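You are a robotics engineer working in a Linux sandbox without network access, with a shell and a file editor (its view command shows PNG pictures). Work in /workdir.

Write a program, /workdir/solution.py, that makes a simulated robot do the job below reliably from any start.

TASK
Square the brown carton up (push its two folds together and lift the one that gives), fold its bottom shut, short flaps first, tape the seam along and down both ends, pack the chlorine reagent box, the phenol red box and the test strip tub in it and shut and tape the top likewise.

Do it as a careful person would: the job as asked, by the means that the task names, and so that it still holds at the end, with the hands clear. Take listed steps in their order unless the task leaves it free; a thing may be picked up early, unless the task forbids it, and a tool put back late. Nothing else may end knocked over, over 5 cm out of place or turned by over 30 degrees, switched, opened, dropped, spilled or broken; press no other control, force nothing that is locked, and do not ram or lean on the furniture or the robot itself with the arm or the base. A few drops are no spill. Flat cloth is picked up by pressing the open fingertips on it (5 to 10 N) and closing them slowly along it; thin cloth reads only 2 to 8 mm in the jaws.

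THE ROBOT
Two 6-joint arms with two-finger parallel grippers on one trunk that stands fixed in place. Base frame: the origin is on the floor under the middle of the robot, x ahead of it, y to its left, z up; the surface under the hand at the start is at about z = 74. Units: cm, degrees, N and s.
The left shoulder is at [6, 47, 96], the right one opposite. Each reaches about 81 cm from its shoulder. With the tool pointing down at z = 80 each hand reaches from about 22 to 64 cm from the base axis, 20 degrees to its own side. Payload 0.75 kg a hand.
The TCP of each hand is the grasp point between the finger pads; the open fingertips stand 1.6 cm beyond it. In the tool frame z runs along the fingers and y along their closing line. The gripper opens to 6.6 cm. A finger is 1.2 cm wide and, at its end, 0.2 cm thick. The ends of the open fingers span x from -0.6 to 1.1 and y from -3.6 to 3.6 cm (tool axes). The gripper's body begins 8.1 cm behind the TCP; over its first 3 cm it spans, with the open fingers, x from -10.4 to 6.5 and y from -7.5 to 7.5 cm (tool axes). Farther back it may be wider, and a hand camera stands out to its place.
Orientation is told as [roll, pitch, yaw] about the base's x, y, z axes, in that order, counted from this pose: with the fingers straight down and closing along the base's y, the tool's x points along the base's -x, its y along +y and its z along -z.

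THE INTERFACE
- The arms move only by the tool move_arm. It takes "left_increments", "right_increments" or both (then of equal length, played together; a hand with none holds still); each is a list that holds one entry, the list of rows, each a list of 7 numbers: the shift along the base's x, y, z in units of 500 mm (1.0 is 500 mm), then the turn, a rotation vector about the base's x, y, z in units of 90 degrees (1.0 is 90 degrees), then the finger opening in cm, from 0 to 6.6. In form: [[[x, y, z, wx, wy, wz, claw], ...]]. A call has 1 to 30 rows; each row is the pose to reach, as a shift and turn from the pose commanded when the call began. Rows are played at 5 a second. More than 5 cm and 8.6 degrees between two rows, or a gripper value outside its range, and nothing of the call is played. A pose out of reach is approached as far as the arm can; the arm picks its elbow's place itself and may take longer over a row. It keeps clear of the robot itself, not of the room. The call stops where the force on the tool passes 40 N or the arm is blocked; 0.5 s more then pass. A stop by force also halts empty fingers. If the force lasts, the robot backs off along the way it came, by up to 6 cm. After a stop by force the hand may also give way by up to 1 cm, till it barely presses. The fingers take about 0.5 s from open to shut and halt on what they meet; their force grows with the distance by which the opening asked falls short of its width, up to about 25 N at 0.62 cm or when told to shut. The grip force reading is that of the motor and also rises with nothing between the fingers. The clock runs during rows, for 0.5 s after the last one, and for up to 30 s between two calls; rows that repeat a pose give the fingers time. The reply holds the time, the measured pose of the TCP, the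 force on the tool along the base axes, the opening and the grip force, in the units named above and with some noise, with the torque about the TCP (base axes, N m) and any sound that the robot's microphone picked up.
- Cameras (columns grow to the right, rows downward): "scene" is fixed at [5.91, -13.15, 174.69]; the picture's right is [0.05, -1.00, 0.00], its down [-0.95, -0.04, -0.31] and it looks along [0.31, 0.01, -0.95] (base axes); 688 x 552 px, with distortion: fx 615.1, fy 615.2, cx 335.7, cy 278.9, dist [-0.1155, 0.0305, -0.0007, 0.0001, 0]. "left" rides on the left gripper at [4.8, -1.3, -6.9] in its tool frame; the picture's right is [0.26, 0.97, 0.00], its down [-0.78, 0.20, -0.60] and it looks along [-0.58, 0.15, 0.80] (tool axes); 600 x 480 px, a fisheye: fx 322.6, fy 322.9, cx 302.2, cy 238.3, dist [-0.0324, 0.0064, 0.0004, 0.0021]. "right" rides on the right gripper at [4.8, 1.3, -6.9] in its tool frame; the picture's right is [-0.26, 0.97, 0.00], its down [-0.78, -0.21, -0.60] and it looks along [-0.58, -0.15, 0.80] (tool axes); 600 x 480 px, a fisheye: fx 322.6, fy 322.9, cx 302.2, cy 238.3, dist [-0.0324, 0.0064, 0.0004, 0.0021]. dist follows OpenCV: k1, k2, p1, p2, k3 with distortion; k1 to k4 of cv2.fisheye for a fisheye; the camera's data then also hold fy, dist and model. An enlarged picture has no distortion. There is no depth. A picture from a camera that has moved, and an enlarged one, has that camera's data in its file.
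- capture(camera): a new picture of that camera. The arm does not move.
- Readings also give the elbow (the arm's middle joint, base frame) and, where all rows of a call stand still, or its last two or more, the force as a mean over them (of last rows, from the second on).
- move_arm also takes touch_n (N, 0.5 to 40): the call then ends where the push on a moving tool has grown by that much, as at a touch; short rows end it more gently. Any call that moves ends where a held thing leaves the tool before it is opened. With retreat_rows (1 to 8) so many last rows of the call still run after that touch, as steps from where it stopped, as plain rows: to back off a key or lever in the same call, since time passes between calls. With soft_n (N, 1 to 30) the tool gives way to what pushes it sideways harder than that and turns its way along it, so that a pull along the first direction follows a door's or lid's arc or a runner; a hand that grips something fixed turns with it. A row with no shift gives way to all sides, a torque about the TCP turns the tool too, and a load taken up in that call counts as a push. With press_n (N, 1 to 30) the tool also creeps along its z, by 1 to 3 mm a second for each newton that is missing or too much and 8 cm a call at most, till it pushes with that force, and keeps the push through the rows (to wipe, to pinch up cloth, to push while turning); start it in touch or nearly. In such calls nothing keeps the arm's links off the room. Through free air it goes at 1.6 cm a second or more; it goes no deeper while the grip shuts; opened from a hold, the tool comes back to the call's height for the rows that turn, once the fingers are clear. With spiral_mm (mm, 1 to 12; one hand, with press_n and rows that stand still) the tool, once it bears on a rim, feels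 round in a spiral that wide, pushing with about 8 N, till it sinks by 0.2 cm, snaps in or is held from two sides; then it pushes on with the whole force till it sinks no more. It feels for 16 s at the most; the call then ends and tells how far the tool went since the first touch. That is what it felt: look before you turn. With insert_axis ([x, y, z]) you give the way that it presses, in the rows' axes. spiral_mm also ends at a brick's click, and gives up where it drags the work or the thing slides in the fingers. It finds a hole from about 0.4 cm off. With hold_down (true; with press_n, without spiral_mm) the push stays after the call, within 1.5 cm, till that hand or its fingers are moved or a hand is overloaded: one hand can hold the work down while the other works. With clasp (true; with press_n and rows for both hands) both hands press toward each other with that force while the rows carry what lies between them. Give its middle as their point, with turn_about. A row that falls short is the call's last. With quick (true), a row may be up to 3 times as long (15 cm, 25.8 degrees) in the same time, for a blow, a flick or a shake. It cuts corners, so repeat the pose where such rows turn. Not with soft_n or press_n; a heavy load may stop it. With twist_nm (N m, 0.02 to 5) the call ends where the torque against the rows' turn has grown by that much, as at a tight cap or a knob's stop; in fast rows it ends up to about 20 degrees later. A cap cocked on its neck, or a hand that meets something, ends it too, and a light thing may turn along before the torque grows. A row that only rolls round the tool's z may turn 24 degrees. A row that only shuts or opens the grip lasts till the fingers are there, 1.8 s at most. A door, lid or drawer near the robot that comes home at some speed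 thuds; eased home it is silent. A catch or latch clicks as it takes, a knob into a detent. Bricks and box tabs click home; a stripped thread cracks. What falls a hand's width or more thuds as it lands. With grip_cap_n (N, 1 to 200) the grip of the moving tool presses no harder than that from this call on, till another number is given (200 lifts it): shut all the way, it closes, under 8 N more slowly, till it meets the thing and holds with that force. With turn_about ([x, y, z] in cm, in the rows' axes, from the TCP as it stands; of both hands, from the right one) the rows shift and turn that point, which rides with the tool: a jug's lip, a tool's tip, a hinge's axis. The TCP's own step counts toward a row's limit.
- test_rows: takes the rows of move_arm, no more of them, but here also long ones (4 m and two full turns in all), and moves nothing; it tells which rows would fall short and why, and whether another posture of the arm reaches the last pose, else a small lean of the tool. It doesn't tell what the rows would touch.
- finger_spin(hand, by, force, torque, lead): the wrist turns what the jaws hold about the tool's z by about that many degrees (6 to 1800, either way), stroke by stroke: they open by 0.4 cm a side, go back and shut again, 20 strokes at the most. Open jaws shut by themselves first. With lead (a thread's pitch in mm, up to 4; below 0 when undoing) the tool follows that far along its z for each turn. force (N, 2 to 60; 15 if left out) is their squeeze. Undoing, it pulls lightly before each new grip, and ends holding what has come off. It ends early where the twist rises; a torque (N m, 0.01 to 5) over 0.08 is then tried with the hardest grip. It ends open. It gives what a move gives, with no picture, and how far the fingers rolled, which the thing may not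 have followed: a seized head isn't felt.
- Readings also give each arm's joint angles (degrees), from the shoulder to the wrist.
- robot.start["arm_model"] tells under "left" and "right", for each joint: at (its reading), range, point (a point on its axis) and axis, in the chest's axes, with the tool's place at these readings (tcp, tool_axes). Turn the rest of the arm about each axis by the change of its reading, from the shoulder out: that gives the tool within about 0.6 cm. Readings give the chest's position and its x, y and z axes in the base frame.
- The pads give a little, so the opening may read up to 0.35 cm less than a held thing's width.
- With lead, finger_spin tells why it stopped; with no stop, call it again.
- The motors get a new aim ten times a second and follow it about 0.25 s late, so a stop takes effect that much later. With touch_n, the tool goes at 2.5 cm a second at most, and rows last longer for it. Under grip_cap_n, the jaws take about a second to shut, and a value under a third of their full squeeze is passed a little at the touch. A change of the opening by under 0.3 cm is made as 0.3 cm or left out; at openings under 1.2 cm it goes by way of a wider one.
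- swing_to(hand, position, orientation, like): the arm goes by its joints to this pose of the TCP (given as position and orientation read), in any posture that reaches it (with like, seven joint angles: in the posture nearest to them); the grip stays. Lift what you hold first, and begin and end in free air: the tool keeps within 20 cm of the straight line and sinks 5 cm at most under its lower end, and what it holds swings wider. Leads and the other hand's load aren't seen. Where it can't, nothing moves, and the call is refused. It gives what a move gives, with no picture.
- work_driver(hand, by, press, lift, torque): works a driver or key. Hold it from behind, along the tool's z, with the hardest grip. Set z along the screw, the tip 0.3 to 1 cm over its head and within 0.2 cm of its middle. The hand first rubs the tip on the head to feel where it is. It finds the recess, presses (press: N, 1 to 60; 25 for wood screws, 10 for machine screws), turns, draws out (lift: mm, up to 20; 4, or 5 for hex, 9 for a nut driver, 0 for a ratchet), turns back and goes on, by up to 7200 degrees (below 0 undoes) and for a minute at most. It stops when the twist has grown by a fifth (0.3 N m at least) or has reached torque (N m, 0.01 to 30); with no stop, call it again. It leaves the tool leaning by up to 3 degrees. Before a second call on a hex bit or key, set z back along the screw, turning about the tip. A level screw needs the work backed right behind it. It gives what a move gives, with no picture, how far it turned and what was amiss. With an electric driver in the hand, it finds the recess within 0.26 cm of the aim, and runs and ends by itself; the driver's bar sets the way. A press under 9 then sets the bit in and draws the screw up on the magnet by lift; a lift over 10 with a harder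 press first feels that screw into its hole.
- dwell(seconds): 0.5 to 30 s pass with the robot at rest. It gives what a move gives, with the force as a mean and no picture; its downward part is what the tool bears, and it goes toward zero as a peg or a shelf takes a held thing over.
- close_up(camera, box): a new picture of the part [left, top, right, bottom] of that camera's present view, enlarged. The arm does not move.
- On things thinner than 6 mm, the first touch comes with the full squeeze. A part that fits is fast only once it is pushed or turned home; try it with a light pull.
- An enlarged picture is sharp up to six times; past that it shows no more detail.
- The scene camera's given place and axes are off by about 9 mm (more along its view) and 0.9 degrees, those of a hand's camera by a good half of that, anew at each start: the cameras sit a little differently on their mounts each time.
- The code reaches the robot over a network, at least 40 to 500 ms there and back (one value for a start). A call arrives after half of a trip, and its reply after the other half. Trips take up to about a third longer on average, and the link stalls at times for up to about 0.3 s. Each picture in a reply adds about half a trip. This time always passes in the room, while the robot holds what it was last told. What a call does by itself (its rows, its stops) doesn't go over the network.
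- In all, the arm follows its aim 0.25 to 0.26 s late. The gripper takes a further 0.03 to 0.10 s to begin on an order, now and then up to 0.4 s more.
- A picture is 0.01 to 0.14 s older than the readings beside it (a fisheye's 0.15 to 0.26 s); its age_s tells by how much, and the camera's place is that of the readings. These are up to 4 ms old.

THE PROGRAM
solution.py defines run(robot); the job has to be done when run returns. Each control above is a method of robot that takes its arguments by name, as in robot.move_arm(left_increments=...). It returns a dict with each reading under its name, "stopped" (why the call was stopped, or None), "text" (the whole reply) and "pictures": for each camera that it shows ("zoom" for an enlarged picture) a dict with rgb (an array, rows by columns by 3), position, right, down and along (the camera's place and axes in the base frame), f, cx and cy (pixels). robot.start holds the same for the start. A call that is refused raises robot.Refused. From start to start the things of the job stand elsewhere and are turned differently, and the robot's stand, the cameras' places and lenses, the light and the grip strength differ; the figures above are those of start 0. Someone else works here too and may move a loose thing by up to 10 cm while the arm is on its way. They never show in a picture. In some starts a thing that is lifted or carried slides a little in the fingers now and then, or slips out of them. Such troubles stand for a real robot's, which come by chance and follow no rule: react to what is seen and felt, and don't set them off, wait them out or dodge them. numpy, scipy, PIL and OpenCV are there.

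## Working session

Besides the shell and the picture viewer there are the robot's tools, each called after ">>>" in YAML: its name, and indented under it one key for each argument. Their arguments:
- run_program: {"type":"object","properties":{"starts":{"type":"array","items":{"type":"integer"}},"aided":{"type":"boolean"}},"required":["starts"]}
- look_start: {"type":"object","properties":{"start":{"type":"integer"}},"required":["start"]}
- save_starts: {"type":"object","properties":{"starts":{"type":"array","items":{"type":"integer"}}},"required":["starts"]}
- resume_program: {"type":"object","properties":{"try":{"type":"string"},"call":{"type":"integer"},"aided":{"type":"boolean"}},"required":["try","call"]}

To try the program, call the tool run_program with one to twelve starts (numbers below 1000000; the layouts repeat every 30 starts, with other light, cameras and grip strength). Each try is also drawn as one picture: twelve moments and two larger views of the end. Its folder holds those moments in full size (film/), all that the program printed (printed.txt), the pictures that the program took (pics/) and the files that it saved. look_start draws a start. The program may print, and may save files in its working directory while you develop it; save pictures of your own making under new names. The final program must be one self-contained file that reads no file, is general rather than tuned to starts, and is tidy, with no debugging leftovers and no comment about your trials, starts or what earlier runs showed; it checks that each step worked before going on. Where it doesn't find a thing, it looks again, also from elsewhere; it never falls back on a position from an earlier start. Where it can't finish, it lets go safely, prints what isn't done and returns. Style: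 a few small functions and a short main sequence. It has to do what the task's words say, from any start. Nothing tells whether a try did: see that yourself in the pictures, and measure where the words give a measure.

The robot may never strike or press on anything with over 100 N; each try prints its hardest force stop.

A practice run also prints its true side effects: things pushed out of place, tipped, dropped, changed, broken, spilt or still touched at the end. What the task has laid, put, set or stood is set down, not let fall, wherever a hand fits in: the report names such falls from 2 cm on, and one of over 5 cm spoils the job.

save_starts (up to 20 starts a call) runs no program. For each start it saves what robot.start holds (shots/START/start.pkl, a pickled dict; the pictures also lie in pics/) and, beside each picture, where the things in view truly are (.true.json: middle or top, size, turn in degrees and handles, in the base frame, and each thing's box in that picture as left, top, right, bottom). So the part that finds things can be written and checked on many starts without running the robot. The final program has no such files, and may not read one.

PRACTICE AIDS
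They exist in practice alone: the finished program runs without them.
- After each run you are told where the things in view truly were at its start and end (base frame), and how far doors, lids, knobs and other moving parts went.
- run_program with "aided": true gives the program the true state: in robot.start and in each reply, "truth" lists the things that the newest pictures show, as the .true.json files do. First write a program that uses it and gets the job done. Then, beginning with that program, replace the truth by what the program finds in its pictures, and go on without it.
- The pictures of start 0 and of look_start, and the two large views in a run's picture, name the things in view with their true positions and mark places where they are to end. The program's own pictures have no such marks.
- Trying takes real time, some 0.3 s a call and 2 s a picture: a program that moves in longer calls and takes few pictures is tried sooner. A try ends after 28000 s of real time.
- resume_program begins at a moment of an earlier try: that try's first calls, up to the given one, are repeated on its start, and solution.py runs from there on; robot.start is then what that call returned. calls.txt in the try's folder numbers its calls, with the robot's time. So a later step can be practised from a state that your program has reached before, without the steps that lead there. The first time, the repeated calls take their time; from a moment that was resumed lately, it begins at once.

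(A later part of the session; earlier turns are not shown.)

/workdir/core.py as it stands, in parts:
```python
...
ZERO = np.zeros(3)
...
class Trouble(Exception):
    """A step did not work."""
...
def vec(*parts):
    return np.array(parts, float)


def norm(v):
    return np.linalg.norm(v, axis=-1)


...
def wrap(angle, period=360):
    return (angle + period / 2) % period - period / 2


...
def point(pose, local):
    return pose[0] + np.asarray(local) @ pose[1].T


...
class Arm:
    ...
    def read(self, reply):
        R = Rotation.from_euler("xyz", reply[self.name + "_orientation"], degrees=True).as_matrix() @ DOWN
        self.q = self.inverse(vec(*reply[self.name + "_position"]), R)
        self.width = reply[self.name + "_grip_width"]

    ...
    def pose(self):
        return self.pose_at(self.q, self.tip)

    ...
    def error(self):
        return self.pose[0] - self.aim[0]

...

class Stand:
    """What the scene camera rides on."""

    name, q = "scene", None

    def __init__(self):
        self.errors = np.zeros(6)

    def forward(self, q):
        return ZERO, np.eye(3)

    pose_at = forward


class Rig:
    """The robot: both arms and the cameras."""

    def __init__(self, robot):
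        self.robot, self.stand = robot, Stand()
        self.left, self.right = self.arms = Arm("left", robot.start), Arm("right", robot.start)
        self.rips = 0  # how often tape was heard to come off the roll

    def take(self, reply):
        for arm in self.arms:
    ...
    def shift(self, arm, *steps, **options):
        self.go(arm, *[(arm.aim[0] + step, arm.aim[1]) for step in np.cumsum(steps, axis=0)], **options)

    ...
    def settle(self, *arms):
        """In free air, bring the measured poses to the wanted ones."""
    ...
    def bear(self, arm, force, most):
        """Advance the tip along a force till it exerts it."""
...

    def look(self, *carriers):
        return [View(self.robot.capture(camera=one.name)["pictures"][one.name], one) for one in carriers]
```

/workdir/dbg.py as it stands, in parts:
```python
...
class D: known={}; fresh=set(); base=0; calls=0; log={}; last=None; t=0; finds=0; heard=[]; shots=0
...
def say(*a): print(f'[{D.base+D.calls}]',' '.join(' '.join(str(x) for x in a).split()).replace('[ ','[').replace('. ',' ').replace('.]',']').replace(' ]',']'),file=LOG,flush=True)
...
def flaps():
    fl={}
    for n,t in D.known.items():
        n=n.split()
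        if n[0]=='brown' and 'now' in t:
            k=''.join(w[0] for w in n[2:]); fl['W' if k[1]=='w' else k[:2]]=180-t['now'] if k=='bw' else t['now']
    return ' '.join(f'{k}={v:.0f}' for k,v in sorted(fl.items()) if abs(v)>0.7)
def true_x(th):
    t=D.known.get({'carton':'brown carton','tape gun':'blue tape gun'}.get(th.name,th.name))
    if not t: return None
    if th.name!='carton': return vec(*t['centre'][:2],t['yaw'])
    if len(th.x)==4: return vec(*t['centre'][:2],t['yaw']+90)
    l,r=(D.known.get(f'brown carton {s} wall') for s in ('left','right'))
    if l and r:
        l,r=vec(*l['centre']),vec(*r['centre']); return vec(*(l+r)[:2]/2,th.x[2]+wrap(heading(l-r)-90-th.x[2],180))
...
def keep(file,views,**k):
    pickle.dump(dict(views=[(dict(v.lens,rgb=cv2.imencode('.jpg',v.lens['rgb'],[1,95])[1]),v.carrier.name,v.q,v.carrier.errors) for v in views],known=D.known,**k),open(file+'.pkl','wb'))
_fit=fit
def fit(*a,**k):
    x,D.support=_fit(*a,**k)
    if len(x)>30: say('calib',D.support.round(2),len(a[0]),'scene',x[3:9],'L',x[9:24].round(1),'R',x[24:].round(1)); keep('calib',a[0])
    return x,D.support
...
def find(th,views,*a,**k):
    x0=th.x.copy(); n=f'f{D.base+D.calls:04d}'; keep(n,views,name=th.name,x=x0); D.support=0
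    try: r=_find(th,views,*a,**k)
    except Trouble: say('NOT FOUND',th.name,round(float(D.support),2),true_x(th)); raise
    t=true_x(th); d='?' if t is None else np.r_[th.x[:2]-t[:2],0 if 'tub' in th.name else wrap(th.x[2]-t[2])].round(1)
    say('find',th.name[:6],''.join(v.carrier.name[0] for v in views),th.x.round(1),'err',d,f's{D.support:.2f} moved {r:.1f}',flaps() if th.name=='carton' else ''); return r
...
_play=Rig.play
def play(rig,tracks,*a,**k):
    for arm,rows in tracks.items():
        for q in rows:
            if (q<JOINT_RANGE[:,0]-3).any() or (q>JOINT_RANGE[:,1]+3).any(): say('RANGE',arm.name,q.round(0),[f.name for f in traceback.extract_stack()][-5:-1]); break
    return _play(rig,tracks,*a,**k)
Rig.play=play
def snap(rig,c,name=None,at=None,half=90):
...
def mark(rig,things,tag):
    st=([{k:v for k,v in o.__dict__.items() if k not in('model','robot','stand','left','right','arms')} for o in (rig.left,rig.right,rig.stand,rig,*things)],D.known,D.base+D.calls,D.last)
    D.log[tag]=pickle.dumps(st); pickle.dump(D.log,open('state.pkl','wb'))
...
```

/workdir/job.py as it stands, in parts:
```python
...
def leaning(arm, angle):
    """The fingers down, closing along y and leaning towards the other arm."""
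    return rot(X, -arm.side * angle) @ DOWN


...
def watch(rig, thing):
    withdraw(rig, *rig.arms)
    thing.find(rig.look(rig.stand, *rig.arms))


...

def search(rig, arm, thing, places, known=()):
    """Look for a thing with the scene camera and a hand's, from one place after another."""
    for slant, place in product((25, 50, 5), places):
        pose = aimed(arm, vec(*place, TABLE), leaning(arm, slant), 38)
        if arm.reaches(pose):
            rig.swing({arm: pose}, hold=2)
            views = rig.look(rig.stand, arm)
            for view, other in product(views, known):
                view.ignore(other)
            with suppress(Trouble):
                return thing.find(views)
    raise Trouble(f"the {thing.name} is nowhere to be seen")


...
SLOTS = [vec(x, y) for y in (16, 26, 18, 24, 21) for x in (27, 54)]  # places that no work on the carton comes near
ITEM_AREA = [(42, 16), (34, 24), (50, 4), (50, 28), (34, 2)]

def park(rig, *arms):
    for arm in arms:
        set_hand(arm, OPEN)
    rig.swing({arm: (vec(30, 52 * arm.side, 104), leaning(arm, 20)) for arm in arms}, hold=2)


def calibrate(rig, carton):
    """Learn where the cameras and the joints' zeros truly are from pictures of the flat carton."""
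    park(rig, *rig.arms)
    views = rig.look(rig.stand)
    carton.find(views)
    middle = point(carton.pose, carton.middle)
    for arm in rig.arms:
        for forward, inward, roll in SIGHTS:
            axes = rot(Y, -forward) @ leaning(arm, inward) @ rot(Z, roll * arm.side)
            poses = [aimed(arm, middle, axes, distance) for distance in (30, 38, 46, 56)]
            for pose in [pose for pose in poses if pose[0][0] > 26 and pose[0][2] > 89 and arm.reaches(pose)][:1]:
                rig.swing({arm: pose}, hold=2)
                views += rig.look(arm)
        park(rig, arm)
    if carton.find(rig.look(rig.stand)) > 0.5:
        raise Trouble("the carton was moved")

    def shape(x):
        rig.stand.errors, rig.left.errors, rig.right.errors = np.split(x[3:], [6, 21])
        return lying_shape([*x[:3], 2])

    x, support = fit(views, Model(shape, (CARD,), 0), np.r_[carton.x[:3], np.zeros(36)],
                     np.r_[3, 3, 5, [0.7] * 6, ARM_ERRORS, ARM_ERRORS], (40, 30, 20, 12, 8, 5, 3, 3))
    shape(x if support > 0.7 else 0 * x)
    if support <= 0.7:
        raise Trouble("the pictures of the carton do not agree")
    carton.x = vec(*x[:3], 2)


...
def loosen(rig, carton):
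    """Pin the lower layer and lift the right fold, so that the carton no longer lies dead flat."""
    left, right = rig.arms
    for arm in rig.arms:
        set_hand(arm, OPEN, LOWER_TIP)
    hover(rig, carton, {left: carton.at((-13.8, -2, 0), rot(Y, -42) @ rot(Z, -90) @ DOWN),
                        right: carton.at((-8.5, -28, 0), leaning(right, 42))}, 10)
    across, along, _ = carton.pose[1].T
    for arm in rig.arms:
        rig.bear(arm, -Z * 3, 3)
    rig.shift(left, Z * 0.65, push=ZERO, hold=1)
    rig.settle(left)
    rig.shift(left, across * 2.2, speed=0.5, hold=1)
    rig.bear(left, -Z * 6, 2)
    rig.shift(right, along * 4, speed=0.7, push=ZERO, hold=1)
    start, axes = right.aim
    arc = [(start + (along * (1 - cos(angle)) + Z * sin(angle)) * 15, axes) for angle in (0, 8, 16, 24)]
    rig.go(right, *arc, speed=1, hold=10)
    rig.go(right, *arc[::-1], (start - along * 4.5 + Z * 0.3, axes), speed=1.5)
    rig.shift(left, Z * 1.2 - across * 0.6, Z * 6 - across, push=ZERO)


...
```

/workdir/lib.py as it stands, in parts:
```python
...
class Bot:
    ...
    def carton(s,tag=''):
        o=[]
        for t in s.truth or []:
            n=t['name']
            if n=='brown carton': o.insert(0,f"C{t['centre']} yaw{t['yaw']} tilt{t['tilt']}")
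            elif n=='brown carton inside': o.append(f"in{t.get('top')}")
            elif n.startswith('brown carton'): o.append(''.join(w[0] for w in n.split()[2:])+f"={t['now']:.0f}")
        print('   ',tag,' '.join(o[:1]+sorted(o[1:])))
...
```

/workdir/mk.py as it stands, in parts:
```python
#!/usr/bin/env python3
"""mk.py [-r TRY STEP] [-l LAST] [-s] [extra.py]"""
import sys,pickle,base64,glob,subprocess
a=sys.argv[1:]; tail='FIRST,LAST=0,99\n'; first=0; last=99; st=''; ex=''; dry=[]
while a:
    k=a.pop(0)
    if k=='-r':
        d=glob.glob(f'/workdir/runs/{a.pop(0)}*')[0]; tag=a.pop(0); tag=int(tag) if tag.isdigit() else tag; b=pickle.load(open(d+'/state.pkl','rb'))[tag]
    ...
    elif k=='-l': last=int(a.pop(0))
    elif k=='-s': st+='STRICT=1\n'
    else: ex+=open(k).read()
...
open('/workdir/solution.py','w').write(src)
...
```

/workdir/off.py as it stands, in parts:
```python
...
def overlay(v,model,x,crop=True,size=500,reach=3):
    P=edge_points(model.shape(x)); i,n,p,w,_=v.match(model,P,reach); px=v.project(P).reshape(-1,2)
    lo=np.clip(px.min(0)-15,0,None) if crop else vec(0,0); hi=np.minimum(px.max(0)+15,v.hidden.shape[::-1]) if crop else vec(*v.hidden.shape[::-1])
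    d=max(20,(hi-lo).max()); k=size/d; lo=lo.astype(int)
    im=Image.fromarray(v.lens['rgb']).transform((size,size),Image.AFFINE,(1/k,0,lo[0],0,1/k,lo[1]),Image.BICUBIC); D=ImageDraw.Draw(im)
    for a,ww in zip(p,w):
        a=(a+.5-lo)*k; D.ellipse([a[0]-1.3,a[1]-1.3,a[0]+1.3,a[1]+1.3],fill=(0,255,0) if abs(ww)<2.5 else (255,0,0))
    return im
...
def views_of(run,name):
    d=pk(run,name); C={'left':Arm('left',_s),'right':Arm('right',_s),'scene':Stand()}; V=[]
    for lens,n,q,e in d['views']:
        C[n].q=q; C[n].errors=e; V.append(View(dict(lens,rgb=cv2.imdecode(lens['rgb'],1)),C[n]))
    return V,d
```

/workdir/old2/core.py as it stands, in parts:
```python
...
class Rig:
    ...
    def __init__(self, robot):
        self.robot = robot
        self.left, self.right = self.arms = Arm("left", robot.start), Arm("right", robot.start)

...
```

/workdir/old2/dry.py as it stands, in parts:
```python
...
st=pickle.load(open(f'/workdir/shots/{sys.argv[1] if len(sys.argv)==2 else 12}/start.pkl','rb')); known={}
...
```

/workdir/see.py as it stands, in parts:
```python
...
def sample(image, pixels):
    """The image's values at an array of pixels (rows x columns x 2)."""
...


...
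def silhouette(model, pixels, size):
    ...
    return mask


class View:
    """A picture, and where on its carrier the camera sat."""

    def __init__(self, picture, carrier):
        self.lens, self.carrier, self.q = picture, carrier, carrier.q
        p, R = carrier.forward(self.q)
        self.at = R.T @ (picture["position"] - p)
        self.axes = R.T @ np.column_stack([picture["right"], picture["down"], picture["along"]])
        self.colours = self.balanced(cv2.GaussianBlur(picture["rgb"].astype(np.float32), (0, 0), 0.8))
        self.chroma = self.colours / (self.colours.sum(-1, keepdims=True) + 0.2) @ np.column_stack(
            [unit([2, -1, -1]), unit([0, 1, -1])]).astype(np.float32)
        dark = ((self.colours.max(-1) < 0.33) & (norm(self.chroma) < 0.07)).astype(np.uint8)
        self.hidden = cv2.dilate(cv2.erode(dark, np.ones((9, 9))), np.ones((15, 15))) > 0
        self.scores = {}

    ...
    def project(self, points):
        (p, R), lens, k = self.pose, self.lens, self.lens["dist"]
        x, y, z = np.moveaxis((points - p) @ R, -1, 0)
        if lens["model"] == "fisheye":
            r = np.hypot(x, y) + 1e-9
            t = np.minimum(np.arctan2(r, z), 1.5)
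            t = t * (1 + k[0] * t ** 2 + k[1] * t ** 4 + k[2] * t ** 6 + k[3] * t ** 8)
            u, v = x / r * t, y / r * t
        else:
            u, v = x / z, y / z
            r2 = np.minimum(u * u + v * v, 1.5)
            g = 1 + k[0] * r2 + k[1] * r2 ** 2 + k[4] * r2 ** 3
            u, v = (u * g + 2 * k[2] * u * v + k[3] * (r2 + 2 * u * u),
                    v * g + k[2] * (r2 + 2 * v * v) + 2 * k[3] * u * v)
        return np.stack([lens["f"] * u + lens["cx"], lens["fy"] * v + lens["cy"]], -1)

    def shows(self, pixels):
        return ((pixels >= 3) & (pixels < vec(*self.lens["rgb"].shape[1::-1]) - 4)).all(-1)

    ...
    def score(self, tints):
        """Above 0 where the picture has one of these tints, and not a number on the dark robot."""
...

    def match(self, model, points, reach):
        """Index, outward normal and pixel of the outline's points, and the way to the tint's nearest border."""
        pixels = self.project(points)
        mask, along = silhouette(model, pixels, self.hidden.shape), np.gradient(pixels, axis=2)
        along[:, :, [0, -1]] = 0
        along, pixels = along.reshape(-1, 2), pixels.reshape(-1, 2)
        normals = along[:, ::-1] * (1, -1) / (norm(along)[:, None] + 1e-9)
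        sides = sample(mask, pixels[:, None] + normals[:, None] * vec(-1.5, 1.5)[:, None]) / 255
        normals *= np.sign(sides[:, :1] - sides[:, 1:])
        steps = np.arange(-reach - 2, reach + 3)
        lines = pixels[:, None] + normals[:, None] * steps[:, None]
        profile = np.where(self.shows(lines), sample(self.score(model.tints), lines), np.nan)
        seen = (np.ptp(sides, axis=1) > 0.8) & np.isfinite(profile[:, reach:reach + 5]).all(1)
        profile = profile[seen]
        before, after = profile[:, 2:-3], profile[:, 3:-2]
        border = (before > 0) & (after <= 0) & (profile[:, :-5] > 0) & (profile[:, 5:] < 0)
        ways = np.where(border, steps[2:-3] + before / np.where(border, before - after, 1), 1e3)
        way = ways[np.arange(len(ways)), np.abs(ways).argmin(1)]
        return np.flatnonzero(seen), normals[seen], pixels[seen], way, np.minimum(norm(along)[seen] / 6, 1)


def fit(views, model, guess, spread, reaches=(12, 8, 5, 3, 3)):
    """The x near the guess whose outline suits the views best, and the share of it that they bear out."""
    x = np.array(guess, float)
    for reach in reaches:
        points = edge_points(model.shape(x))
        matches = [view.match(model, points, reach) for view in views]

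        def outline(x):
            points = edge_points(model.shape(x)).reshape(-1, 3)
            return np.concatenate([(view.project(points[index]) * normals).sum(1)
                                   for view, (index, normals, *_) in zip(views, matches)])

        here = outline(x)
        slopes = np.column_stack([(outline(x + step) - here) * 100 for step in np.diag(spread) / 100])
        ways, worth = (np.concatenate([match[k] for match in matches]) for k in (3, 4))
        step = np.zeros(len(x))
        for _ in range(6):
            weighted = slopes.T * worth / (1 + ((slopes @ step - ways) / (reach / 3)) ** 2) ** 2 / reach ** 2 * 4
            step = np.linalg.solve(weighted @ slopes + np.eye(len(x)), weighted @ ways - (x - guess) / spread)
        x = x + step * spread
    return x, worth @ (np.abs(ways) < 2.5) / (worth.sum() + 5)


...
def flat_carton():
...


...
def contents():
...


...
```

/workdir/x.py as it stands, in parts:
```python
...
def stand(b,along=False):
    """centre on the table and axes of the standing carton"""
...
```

View /workdir/v/m.jpg

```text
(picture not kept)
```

```bash
cd /workdir && python3 - <<'E'
s=open('core.py').read()
a=s.index('class Stand:'); b=s.index('class Rig:')
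s=s[:a]+s[b:]
s=s.replace("self.robot, self.stand = robot, Stand()","self.robot = robot")
s=s.replace('''    def look(self, *carriers):
        return [View(self.robot.capture(camera=one.name)["pictures"][one.name], one) for one in carriers]''','''    def look(self, *arms):
        return [View(self.robot.capture(camera=arm.name)["pictures"][arm.name], arm) for arm in arms]''')
s=s.replace('"""The robot: both arms and the cameras."""','"""The robot: both arms and their cameras."""')
open('core.py','w').write(s)
s=open('see.py').read()
s=s.replace('"""A picture, and where on its carrier the camera sat."""','"""A picture of a hand\'s camera, and where that sat."""')
s=s.replace("self.carrier","self.arm").replace("carrier","arm")
a=s.index('        if lens["model"] == "fisheye":'); b=s.index('    def shows')
s=s[:a]+'''        r = np.hypot(x, y) + 1e-9
        t = np.minimum(np.arctan2(r, z), 1.5)
        t = t * (1 + k[0] * t ** 2 + k[1] * t ** 4 + k[2] * t ** 6 + k[3] * t ** 8)
        return np.stack([lens["f"] * x / r * t + lens["cx"], lens["fy"] * y / r * t + lens["cy"]], -1)

'''+s[b:]
s=s.replace("        dark = ((self.colours.max(-1) < 0.33) & (norm(self.chroma) < 0.07)).astype(np.uint8)","        dark = (self.colours.max(-1) < np.minimum(0.33, 0.5 - 3 * norm(self.chroma))).astype(np.uint8)")
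a=s.index('    def match('); b=s.index('def fit(')
s=s[:a]+'''    def match(self, model, points, reach):
        """Of the outline's points: index, normal, way along it to the tint's border, and weight."""
        pixels = self.project(points)
        mask, along = silhouette(model, pixels, self.hidden.shape), np.gradient(pixels, axis=2)
        along[:, :, [0, -1]] = 0
        along, pixels = along.reshape(-1, 2), pixels.reshape(-1, 2)
        normals = along[:, ::-1] * (1, -1) / (norm(along)[:, None] + 1e-9)
        sides = sample(mask, pixels[:, None] + normals[:, None] * vec(-1.5, 1.5)[:, None]) / 255
        normals *= np.sign(sides[:, :1] - sides[:, 1:])
        slack = np.hypot(0.7, 30 / norm(points - self.pose[0]).reshape(-1, 1))  # pixels a step: more from near
        steps = np.arange(-reach - 2, reach + 3)
        lines = pixels[:, None] + (normals * slack)[:, None] * steps[:, None]
        profile = np.where(self.shows(lines), sample(self.score(model.tints), lines), np.nan)
        seen = (np.ptp(sides, axis=1) > 0.8) & np.isfinite(profile[:, reach:reach + 5]).all(1)
        profile = profile[seen]
        before, after = profile[:, 2:-3], profile[:, 3:-2]
        border = (before > 0) & (after <= 0) & (profile[:, :-5] > 0) & (profile[:, 5:] < 0)
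        ways = np.where(border, steps[2:-3] + before / np.where(border, before - after, 1), 1e3)
        way = ways[np.arange(len(ways)), np.abs(ways).argmin(1)]
        return np.flatnonzero(seen), (normals / slack)[seen], way, np.minimum(norm(along / slack)[seen] / 5, 1)


'''+s[b:]
s=s.replace("for k in (3, 4))","for k in (2, 3))").replace("for *_, ways, worth in matches","")
open('see.py','w').write(s)
s=open('job.py').read()
s=s.replace("rig.look(rig.stand, *rig.arms)","rig.look(*rig.arms)").replace("rig.look(rig.stand, arm)","rig.look(arm)")
s=s.replace("Look for a thing with the scene camera and a hand's, from one place after another.","Look for a thing with a hand's camera, from one place after another.")
s=s.replace('''    views = rig.look(rig.stand)
    carton.find(views)
    middle = point(carton.pose, carton.middle)
''','''    search(rig, rig.right, carton, CARTON_AREA, distance=46)
    park(rig, rig.right)
    middle, views = point(carton.pose, carton.middle), []
''')
s=s.replace('''    if carton.find(rig.look(rig.stand)) > 0.5:
        raise Trouble("the carton was moved")
''','')
s=s.replace("rig.stand.errors, rig.left.errors, rig.right.errors = np.split(x[3:], [6, 21])","rig.left.errors, rig.right.errors = np.split(x[3:], 2)").replace("np.zeros(36)","np.zeros(30)").replace("[0.7] * 6, ARM","ARM")
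s=s.replace("def search(rig, arm, thing, places, known=()):","def search(rig, arm, thing, places, known=(), distance=38):").replace("leaning(arm, slant), 38)","leaning(arm, slant), distance)")
s=s.replace("ITEM_AREA = ","CARTON_AREA = [(40, -22), (40, -10), (40, -36)]\nITEM_AREA = ")
s=s.replace('''        rig.bear(arm, -Z * 3, 3)
    rig.shift(left, Z * 0.65, push=ZERO, hold=1)
    rig.settle(left)
    rig.shift(left, across * 2.2, speed=0.5, hold=1)
    rig.bear(left, -Z * 6, 2)
    rig.shift(right, along * 4, speed=0.7, push=ZERO, hold=1)''','''        rig.bear(arm, -Z * 3, 3)
        rig.shift(arm, Z * (0.6 if arm is left else 0.2), push=ZERO, hold=1)
        rig.settle(arm)
    rig.shift(left, across * 2, speed=0.5, hold=1)
    rig.bear(left, -Z * 6, 2)
    rig.shift(right, along * 3.5, speed=0.7, hold=1)''')
open('job.py','w').write(s)
s=open('dbg.py').read()
s=s.replace("v.carrier","v.arm").replace("rig.left,rig.right,rig.stand,rig","rig.left,rig.right,rig").replace("'scene',x[3:9],'L',x[9:24].round(1),'R',x[24:].round(1)","'L',x[3:18].round(1),'R',x[18:].round(1)").replace("if len(x)>30","if len(x)>20")
s=s.replace("        for o,d in zip((rig.left,rig.right,rig,*things),st[0])","        for o,d in zip((rig.left,rig.right,rig,*things),[d for d in st[0] if set(d)!={'errors'}])")
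s=s.replace('''    return _play(rig,tracks,*a,**k)
Rig.play=play''','''    _play(rig,tracks,*a,**k); fs=[f for f in traceback.extract_stack() if f.name in TRACE]
    if fs:
        f=fs[-1]; c=D.things[0]; t=true_x(c); P=c.pose; o=f'{f.name[:6]}:{(f.line or "")[4:22]}|'
        for arm in tracks: o+=f" {arm.name[0].upper()}{((arm.pose[0]-P[0])@P[1]).round(2)} e{(arm.error@P[1]).round(1)} F{np.round(D.last[arm.name+'_force'])}"+(f" w{arm.width}" if arm.grip<6.6 else '')
        h=D.heard[:]; D.heard.clear(); tt=D.known['brown carton']
        say(o,'C',np.r_[((vec(*t[:2],74)-P[0])@P[1])[:2],wrap(t[2]-c.x[2])].round(1) if t is not None else '',f"z{tt['centre'][2]} t{tt['tilt']}",flaps(),h or '')
Rig.play=play; TRACE=()''')
open('dbg.py','w').write(s)
s=open('mk.py').read()
s=s.replace("    elif k=='-s'","    elif k=='-t': st+='TRACE=%r\\n'%a.pop(0).split(',')\n    elif k=='-s'")
open('mk.py','w').write(s)
s=open('off.py').read()
s=s.replace(",'scene':Stand()}","}").replace("    for lens,n,q,e in d['views']:\n","    for lens,n,q,e in d['views']:\n        if n=='scene': continue\n").replace("i,n,p,w,_=v.match(model,P,reach); px=v.project(P).reshape(-1,2)","i,n,w,_=v.match(model,P,reach); px=v.project(P).reshape(-1,2); p=px[i]")
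open('off.py','w').write(s)
E
python3 - <<'E'
exec(open('/workdir/off.py').read())
for r in ('067_start17','067_start12'):
  for f in sorted(glob.glob(f'runs/{r}/f0*.pkl'))[2:]:
    V,d=views_of(r,f.split('/')[-1][:-4]); th={t.name:t for t in [flat_carton(),*contents()]}[d['name']]; th.x=d['x']
    if f[-8:-4] not in ('0047','0050','0053','0073','0108','0123','0128','0132','0143','0223','0255','0275','0279','0294','0185','0189'): continue
    try: th.find(V); print(r,f[-9:-4],th.name[:6],th.x.round(1),round(fit(V,th.model,th.x,th.spread)[1],2))
    except Trouble as e: print(r,f[-9:],e)
E
python3 mk.py -r 067_start12 3 -s -t loosen,push_folds,stop_left_fold,overbend
```

```text
067_start17 f0047 chlori [35.4 -6.7 55. ] 0.87
067_start17 f0050 phenol [ 45.1  17.1 179.3] 0.65
067_start17 f0053.pkl the test strip tub is not to be seen
067_start17 f0073 phenol [ 45.3  17.  178.9] 0.67
067_start17 f0108 test s [ 46.3  -0.4 -51.2] 0.68
067_start17 f0123 test s [ 26.9  25.9 -29.5] 0.66
067_start17 f0128 carton [ 38.5 -28.5   8.8   1.5] 0.97
067_start17 f0132 carton [ 38.4 -28.4   9.2   1.4] 0.91
067_start17 f0143 carton [44.8 -1.2 -2.2  0.6] 0.96
067_start17 f0185 carton [44.8 -0.7 -1.8  0.9] 0.85
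067_start17 f0223 carton [45.6 -0.9 -3.4  0.9] 0.85
067_start17 f0255 carton [46.4 -0.9 -5.2  1.4] 0.86
067_start17 f0275 carton [46.5 -1.  -3.4 37. ] 0.86
067_start17 f0279.pkl the carton is not to be seen
067_start17 f0294.pkl the carton is not to be seen
067_start12 f0050 chlori [ 42.1  20.4 326.3] 0.91
067_start12 f0053.pkl the phenol red box is not to be seen
067_start12 f0185 carton [46.1 -1.4 -1.4  2.6] 0.98
067_start12 f0189 carton [46.2 -1.3 -1.3  3.8] 0.85
resume 067_start12 call 109
12 dry ['[147] == end t=0']
 
```

>>> resume_program:
  try: "067_start12"
  call: 109
  aided: true

```text
start 12: the program ran to its end; ended at 894 s after 411 calls; force stops 0; side effects: none; picture: runs/068_start12/film.png
truly, at the start (base frame, cm): brown carton middle [36.0, -4.1, 74.2], turned -78.0 degrees; chlorine reagent box middle [42.6, 20.5, 75.7], turned -34.0 degrees; brown carton inside top [31.6, -5.0, 81.8], turned -78.0 degrees; phenol red box middle [31.6, 26.9, 75.5], turned 141.0 degrees; test strip tub middle [55.7, 16.3, 76.2], turned -112.0 degrees; brown carton left bottom flap middle [26.9, -2.5, 74.8], turned to 0.0 degrees (shut 90.0, open 0.0); brown carton left top flap middle [43.5, 1.1, 74.8], turned to 0.0 degrees (shut 90.0, open 0.0); brown carton front bottom flap middle [27.3, -6.0, 74.2], turned to 0.0 degrees (shut 90.0, open 0.0); brown carton left wall middle [35.2, -0.7, 74.8], turned to 2.0 degrees (shut 90.0, open 0.0); brown carton back bottom flap middle [30.5, -20.6, 75.1], turned to 0.0 degrees (shut 90.0, open 0.0); brown carton back wall middle [39.2, -18.7, 75.1], turned to 178.0 degrees (shut 90.0, open 0.0); brown carton front top flap middle [44.7, -2.2, 74.2], turned to 0.0 degrees (shut 90.0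, open 0.0); brown carton back top flap middle [47.9, -16.8, 75.1], turned to 0.0 degrees (shut 90.0, open 0.0)
truly, at the end (base frame, cm): brown carton middle [47.5, 4.8, 74.2], turned -89.0 degrees; chlorine reagent box middle [27.8, 16.2, 75.7], turned 0.0 degrees; brown carton inside top [43.1, 4.7, 81.9], turned -89.0 degrees; phenol red box middle [27.7, 26.4, 75.5], turned -180.0 degrees; test strip tub middle [55.7, 18.0, 76.2], turned -110.0 degrees; brown carton left wall middle [47.5, 8.3, 75.2], turned to 4.5 degrees (shut 90.0, open 0.0); brown carton left top flap middle [56.0, 8.4, 75.1], turned to -0.1 degrees (shut 90.0, open 0.0); brown carton left bottom flap middle [39.0, 8.2, 75.1], turned to 0.6 degrees (shut 90.0, open 0.0); brown carton front top flap middle [56.4, 4.9, 74.2], turned to 0.5 degrees (shut 90.0, open 0.0); brown carton front bottom flap middle [38.6, 4.7, 74.2], turned to -0.1 degrees (shut 90.0, open 0.0); brown carton right wall middle [47.7, -13.7, 74.8], turned to 4.5 degrees (shut 90.0, open 0.0); brown carton back wall middle [47.7, -10.2, 75.7], turned to 175.5 degrees (shut 90.0, open 0.0); brown carton right bottom flap middle [39.2, -13.8, 74.7], turned to -0.2 degrees (shut 90.0, open 0.0); brown carton back top flap middle [56.6, -10.1, 75.7], turned to 0.0 degrees (shut 90.0, open 0.0); brown carton back bottom flap middle [38.8, -10.3, 75.8], turned to -1.3 degrees (shut 90.0, open 0.0); leaflet middle [71.4, -14.1, 87.3], turned -91.0 degrees
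truly, parts that move: brown carton left bottom flap turns from 90 (shut) to 0 (open) degrees: 0 at the start, -0.6 to 9.9 on the way, 0.6 at the end; brown carton left top flap turns from 90 (shut) to 0 (open) degrees: 0 at the start, -0.1 to 0 on the way, -0.1 at the end; brown carton front bottom flap turns from 90 (shut) to 0 (open) degrees: 0 at the start, -9.9 to 0 on the way, -0.1 at the end; brown carton left wall turns from 90 (shut) to 0 (open) degrees: 2 at the start, 2 to 17.1 on the way, 4.5 at the end; brown carton back bottom flap turns from 90 (shut) to 0 (open) degrees: 0 at the start, -8.8 to 0.4 on the way, -1.3 at the end; brown carton back wall turns from 90 (shut) to 0 (open) degrees: 178 at the start, 162.9 to 178 on the way, 175.5 at the end; brown carton front top flap turns from 90 (shut) to 0 (open) degrees: 0 at the start, 0 to 0.5 on the way, 0.5 at the end; brown carton back top flap turns from 90 (shut) to 0 (open) degrees: 0 at the start, 0 to 0 on the way, 0 at the end
```

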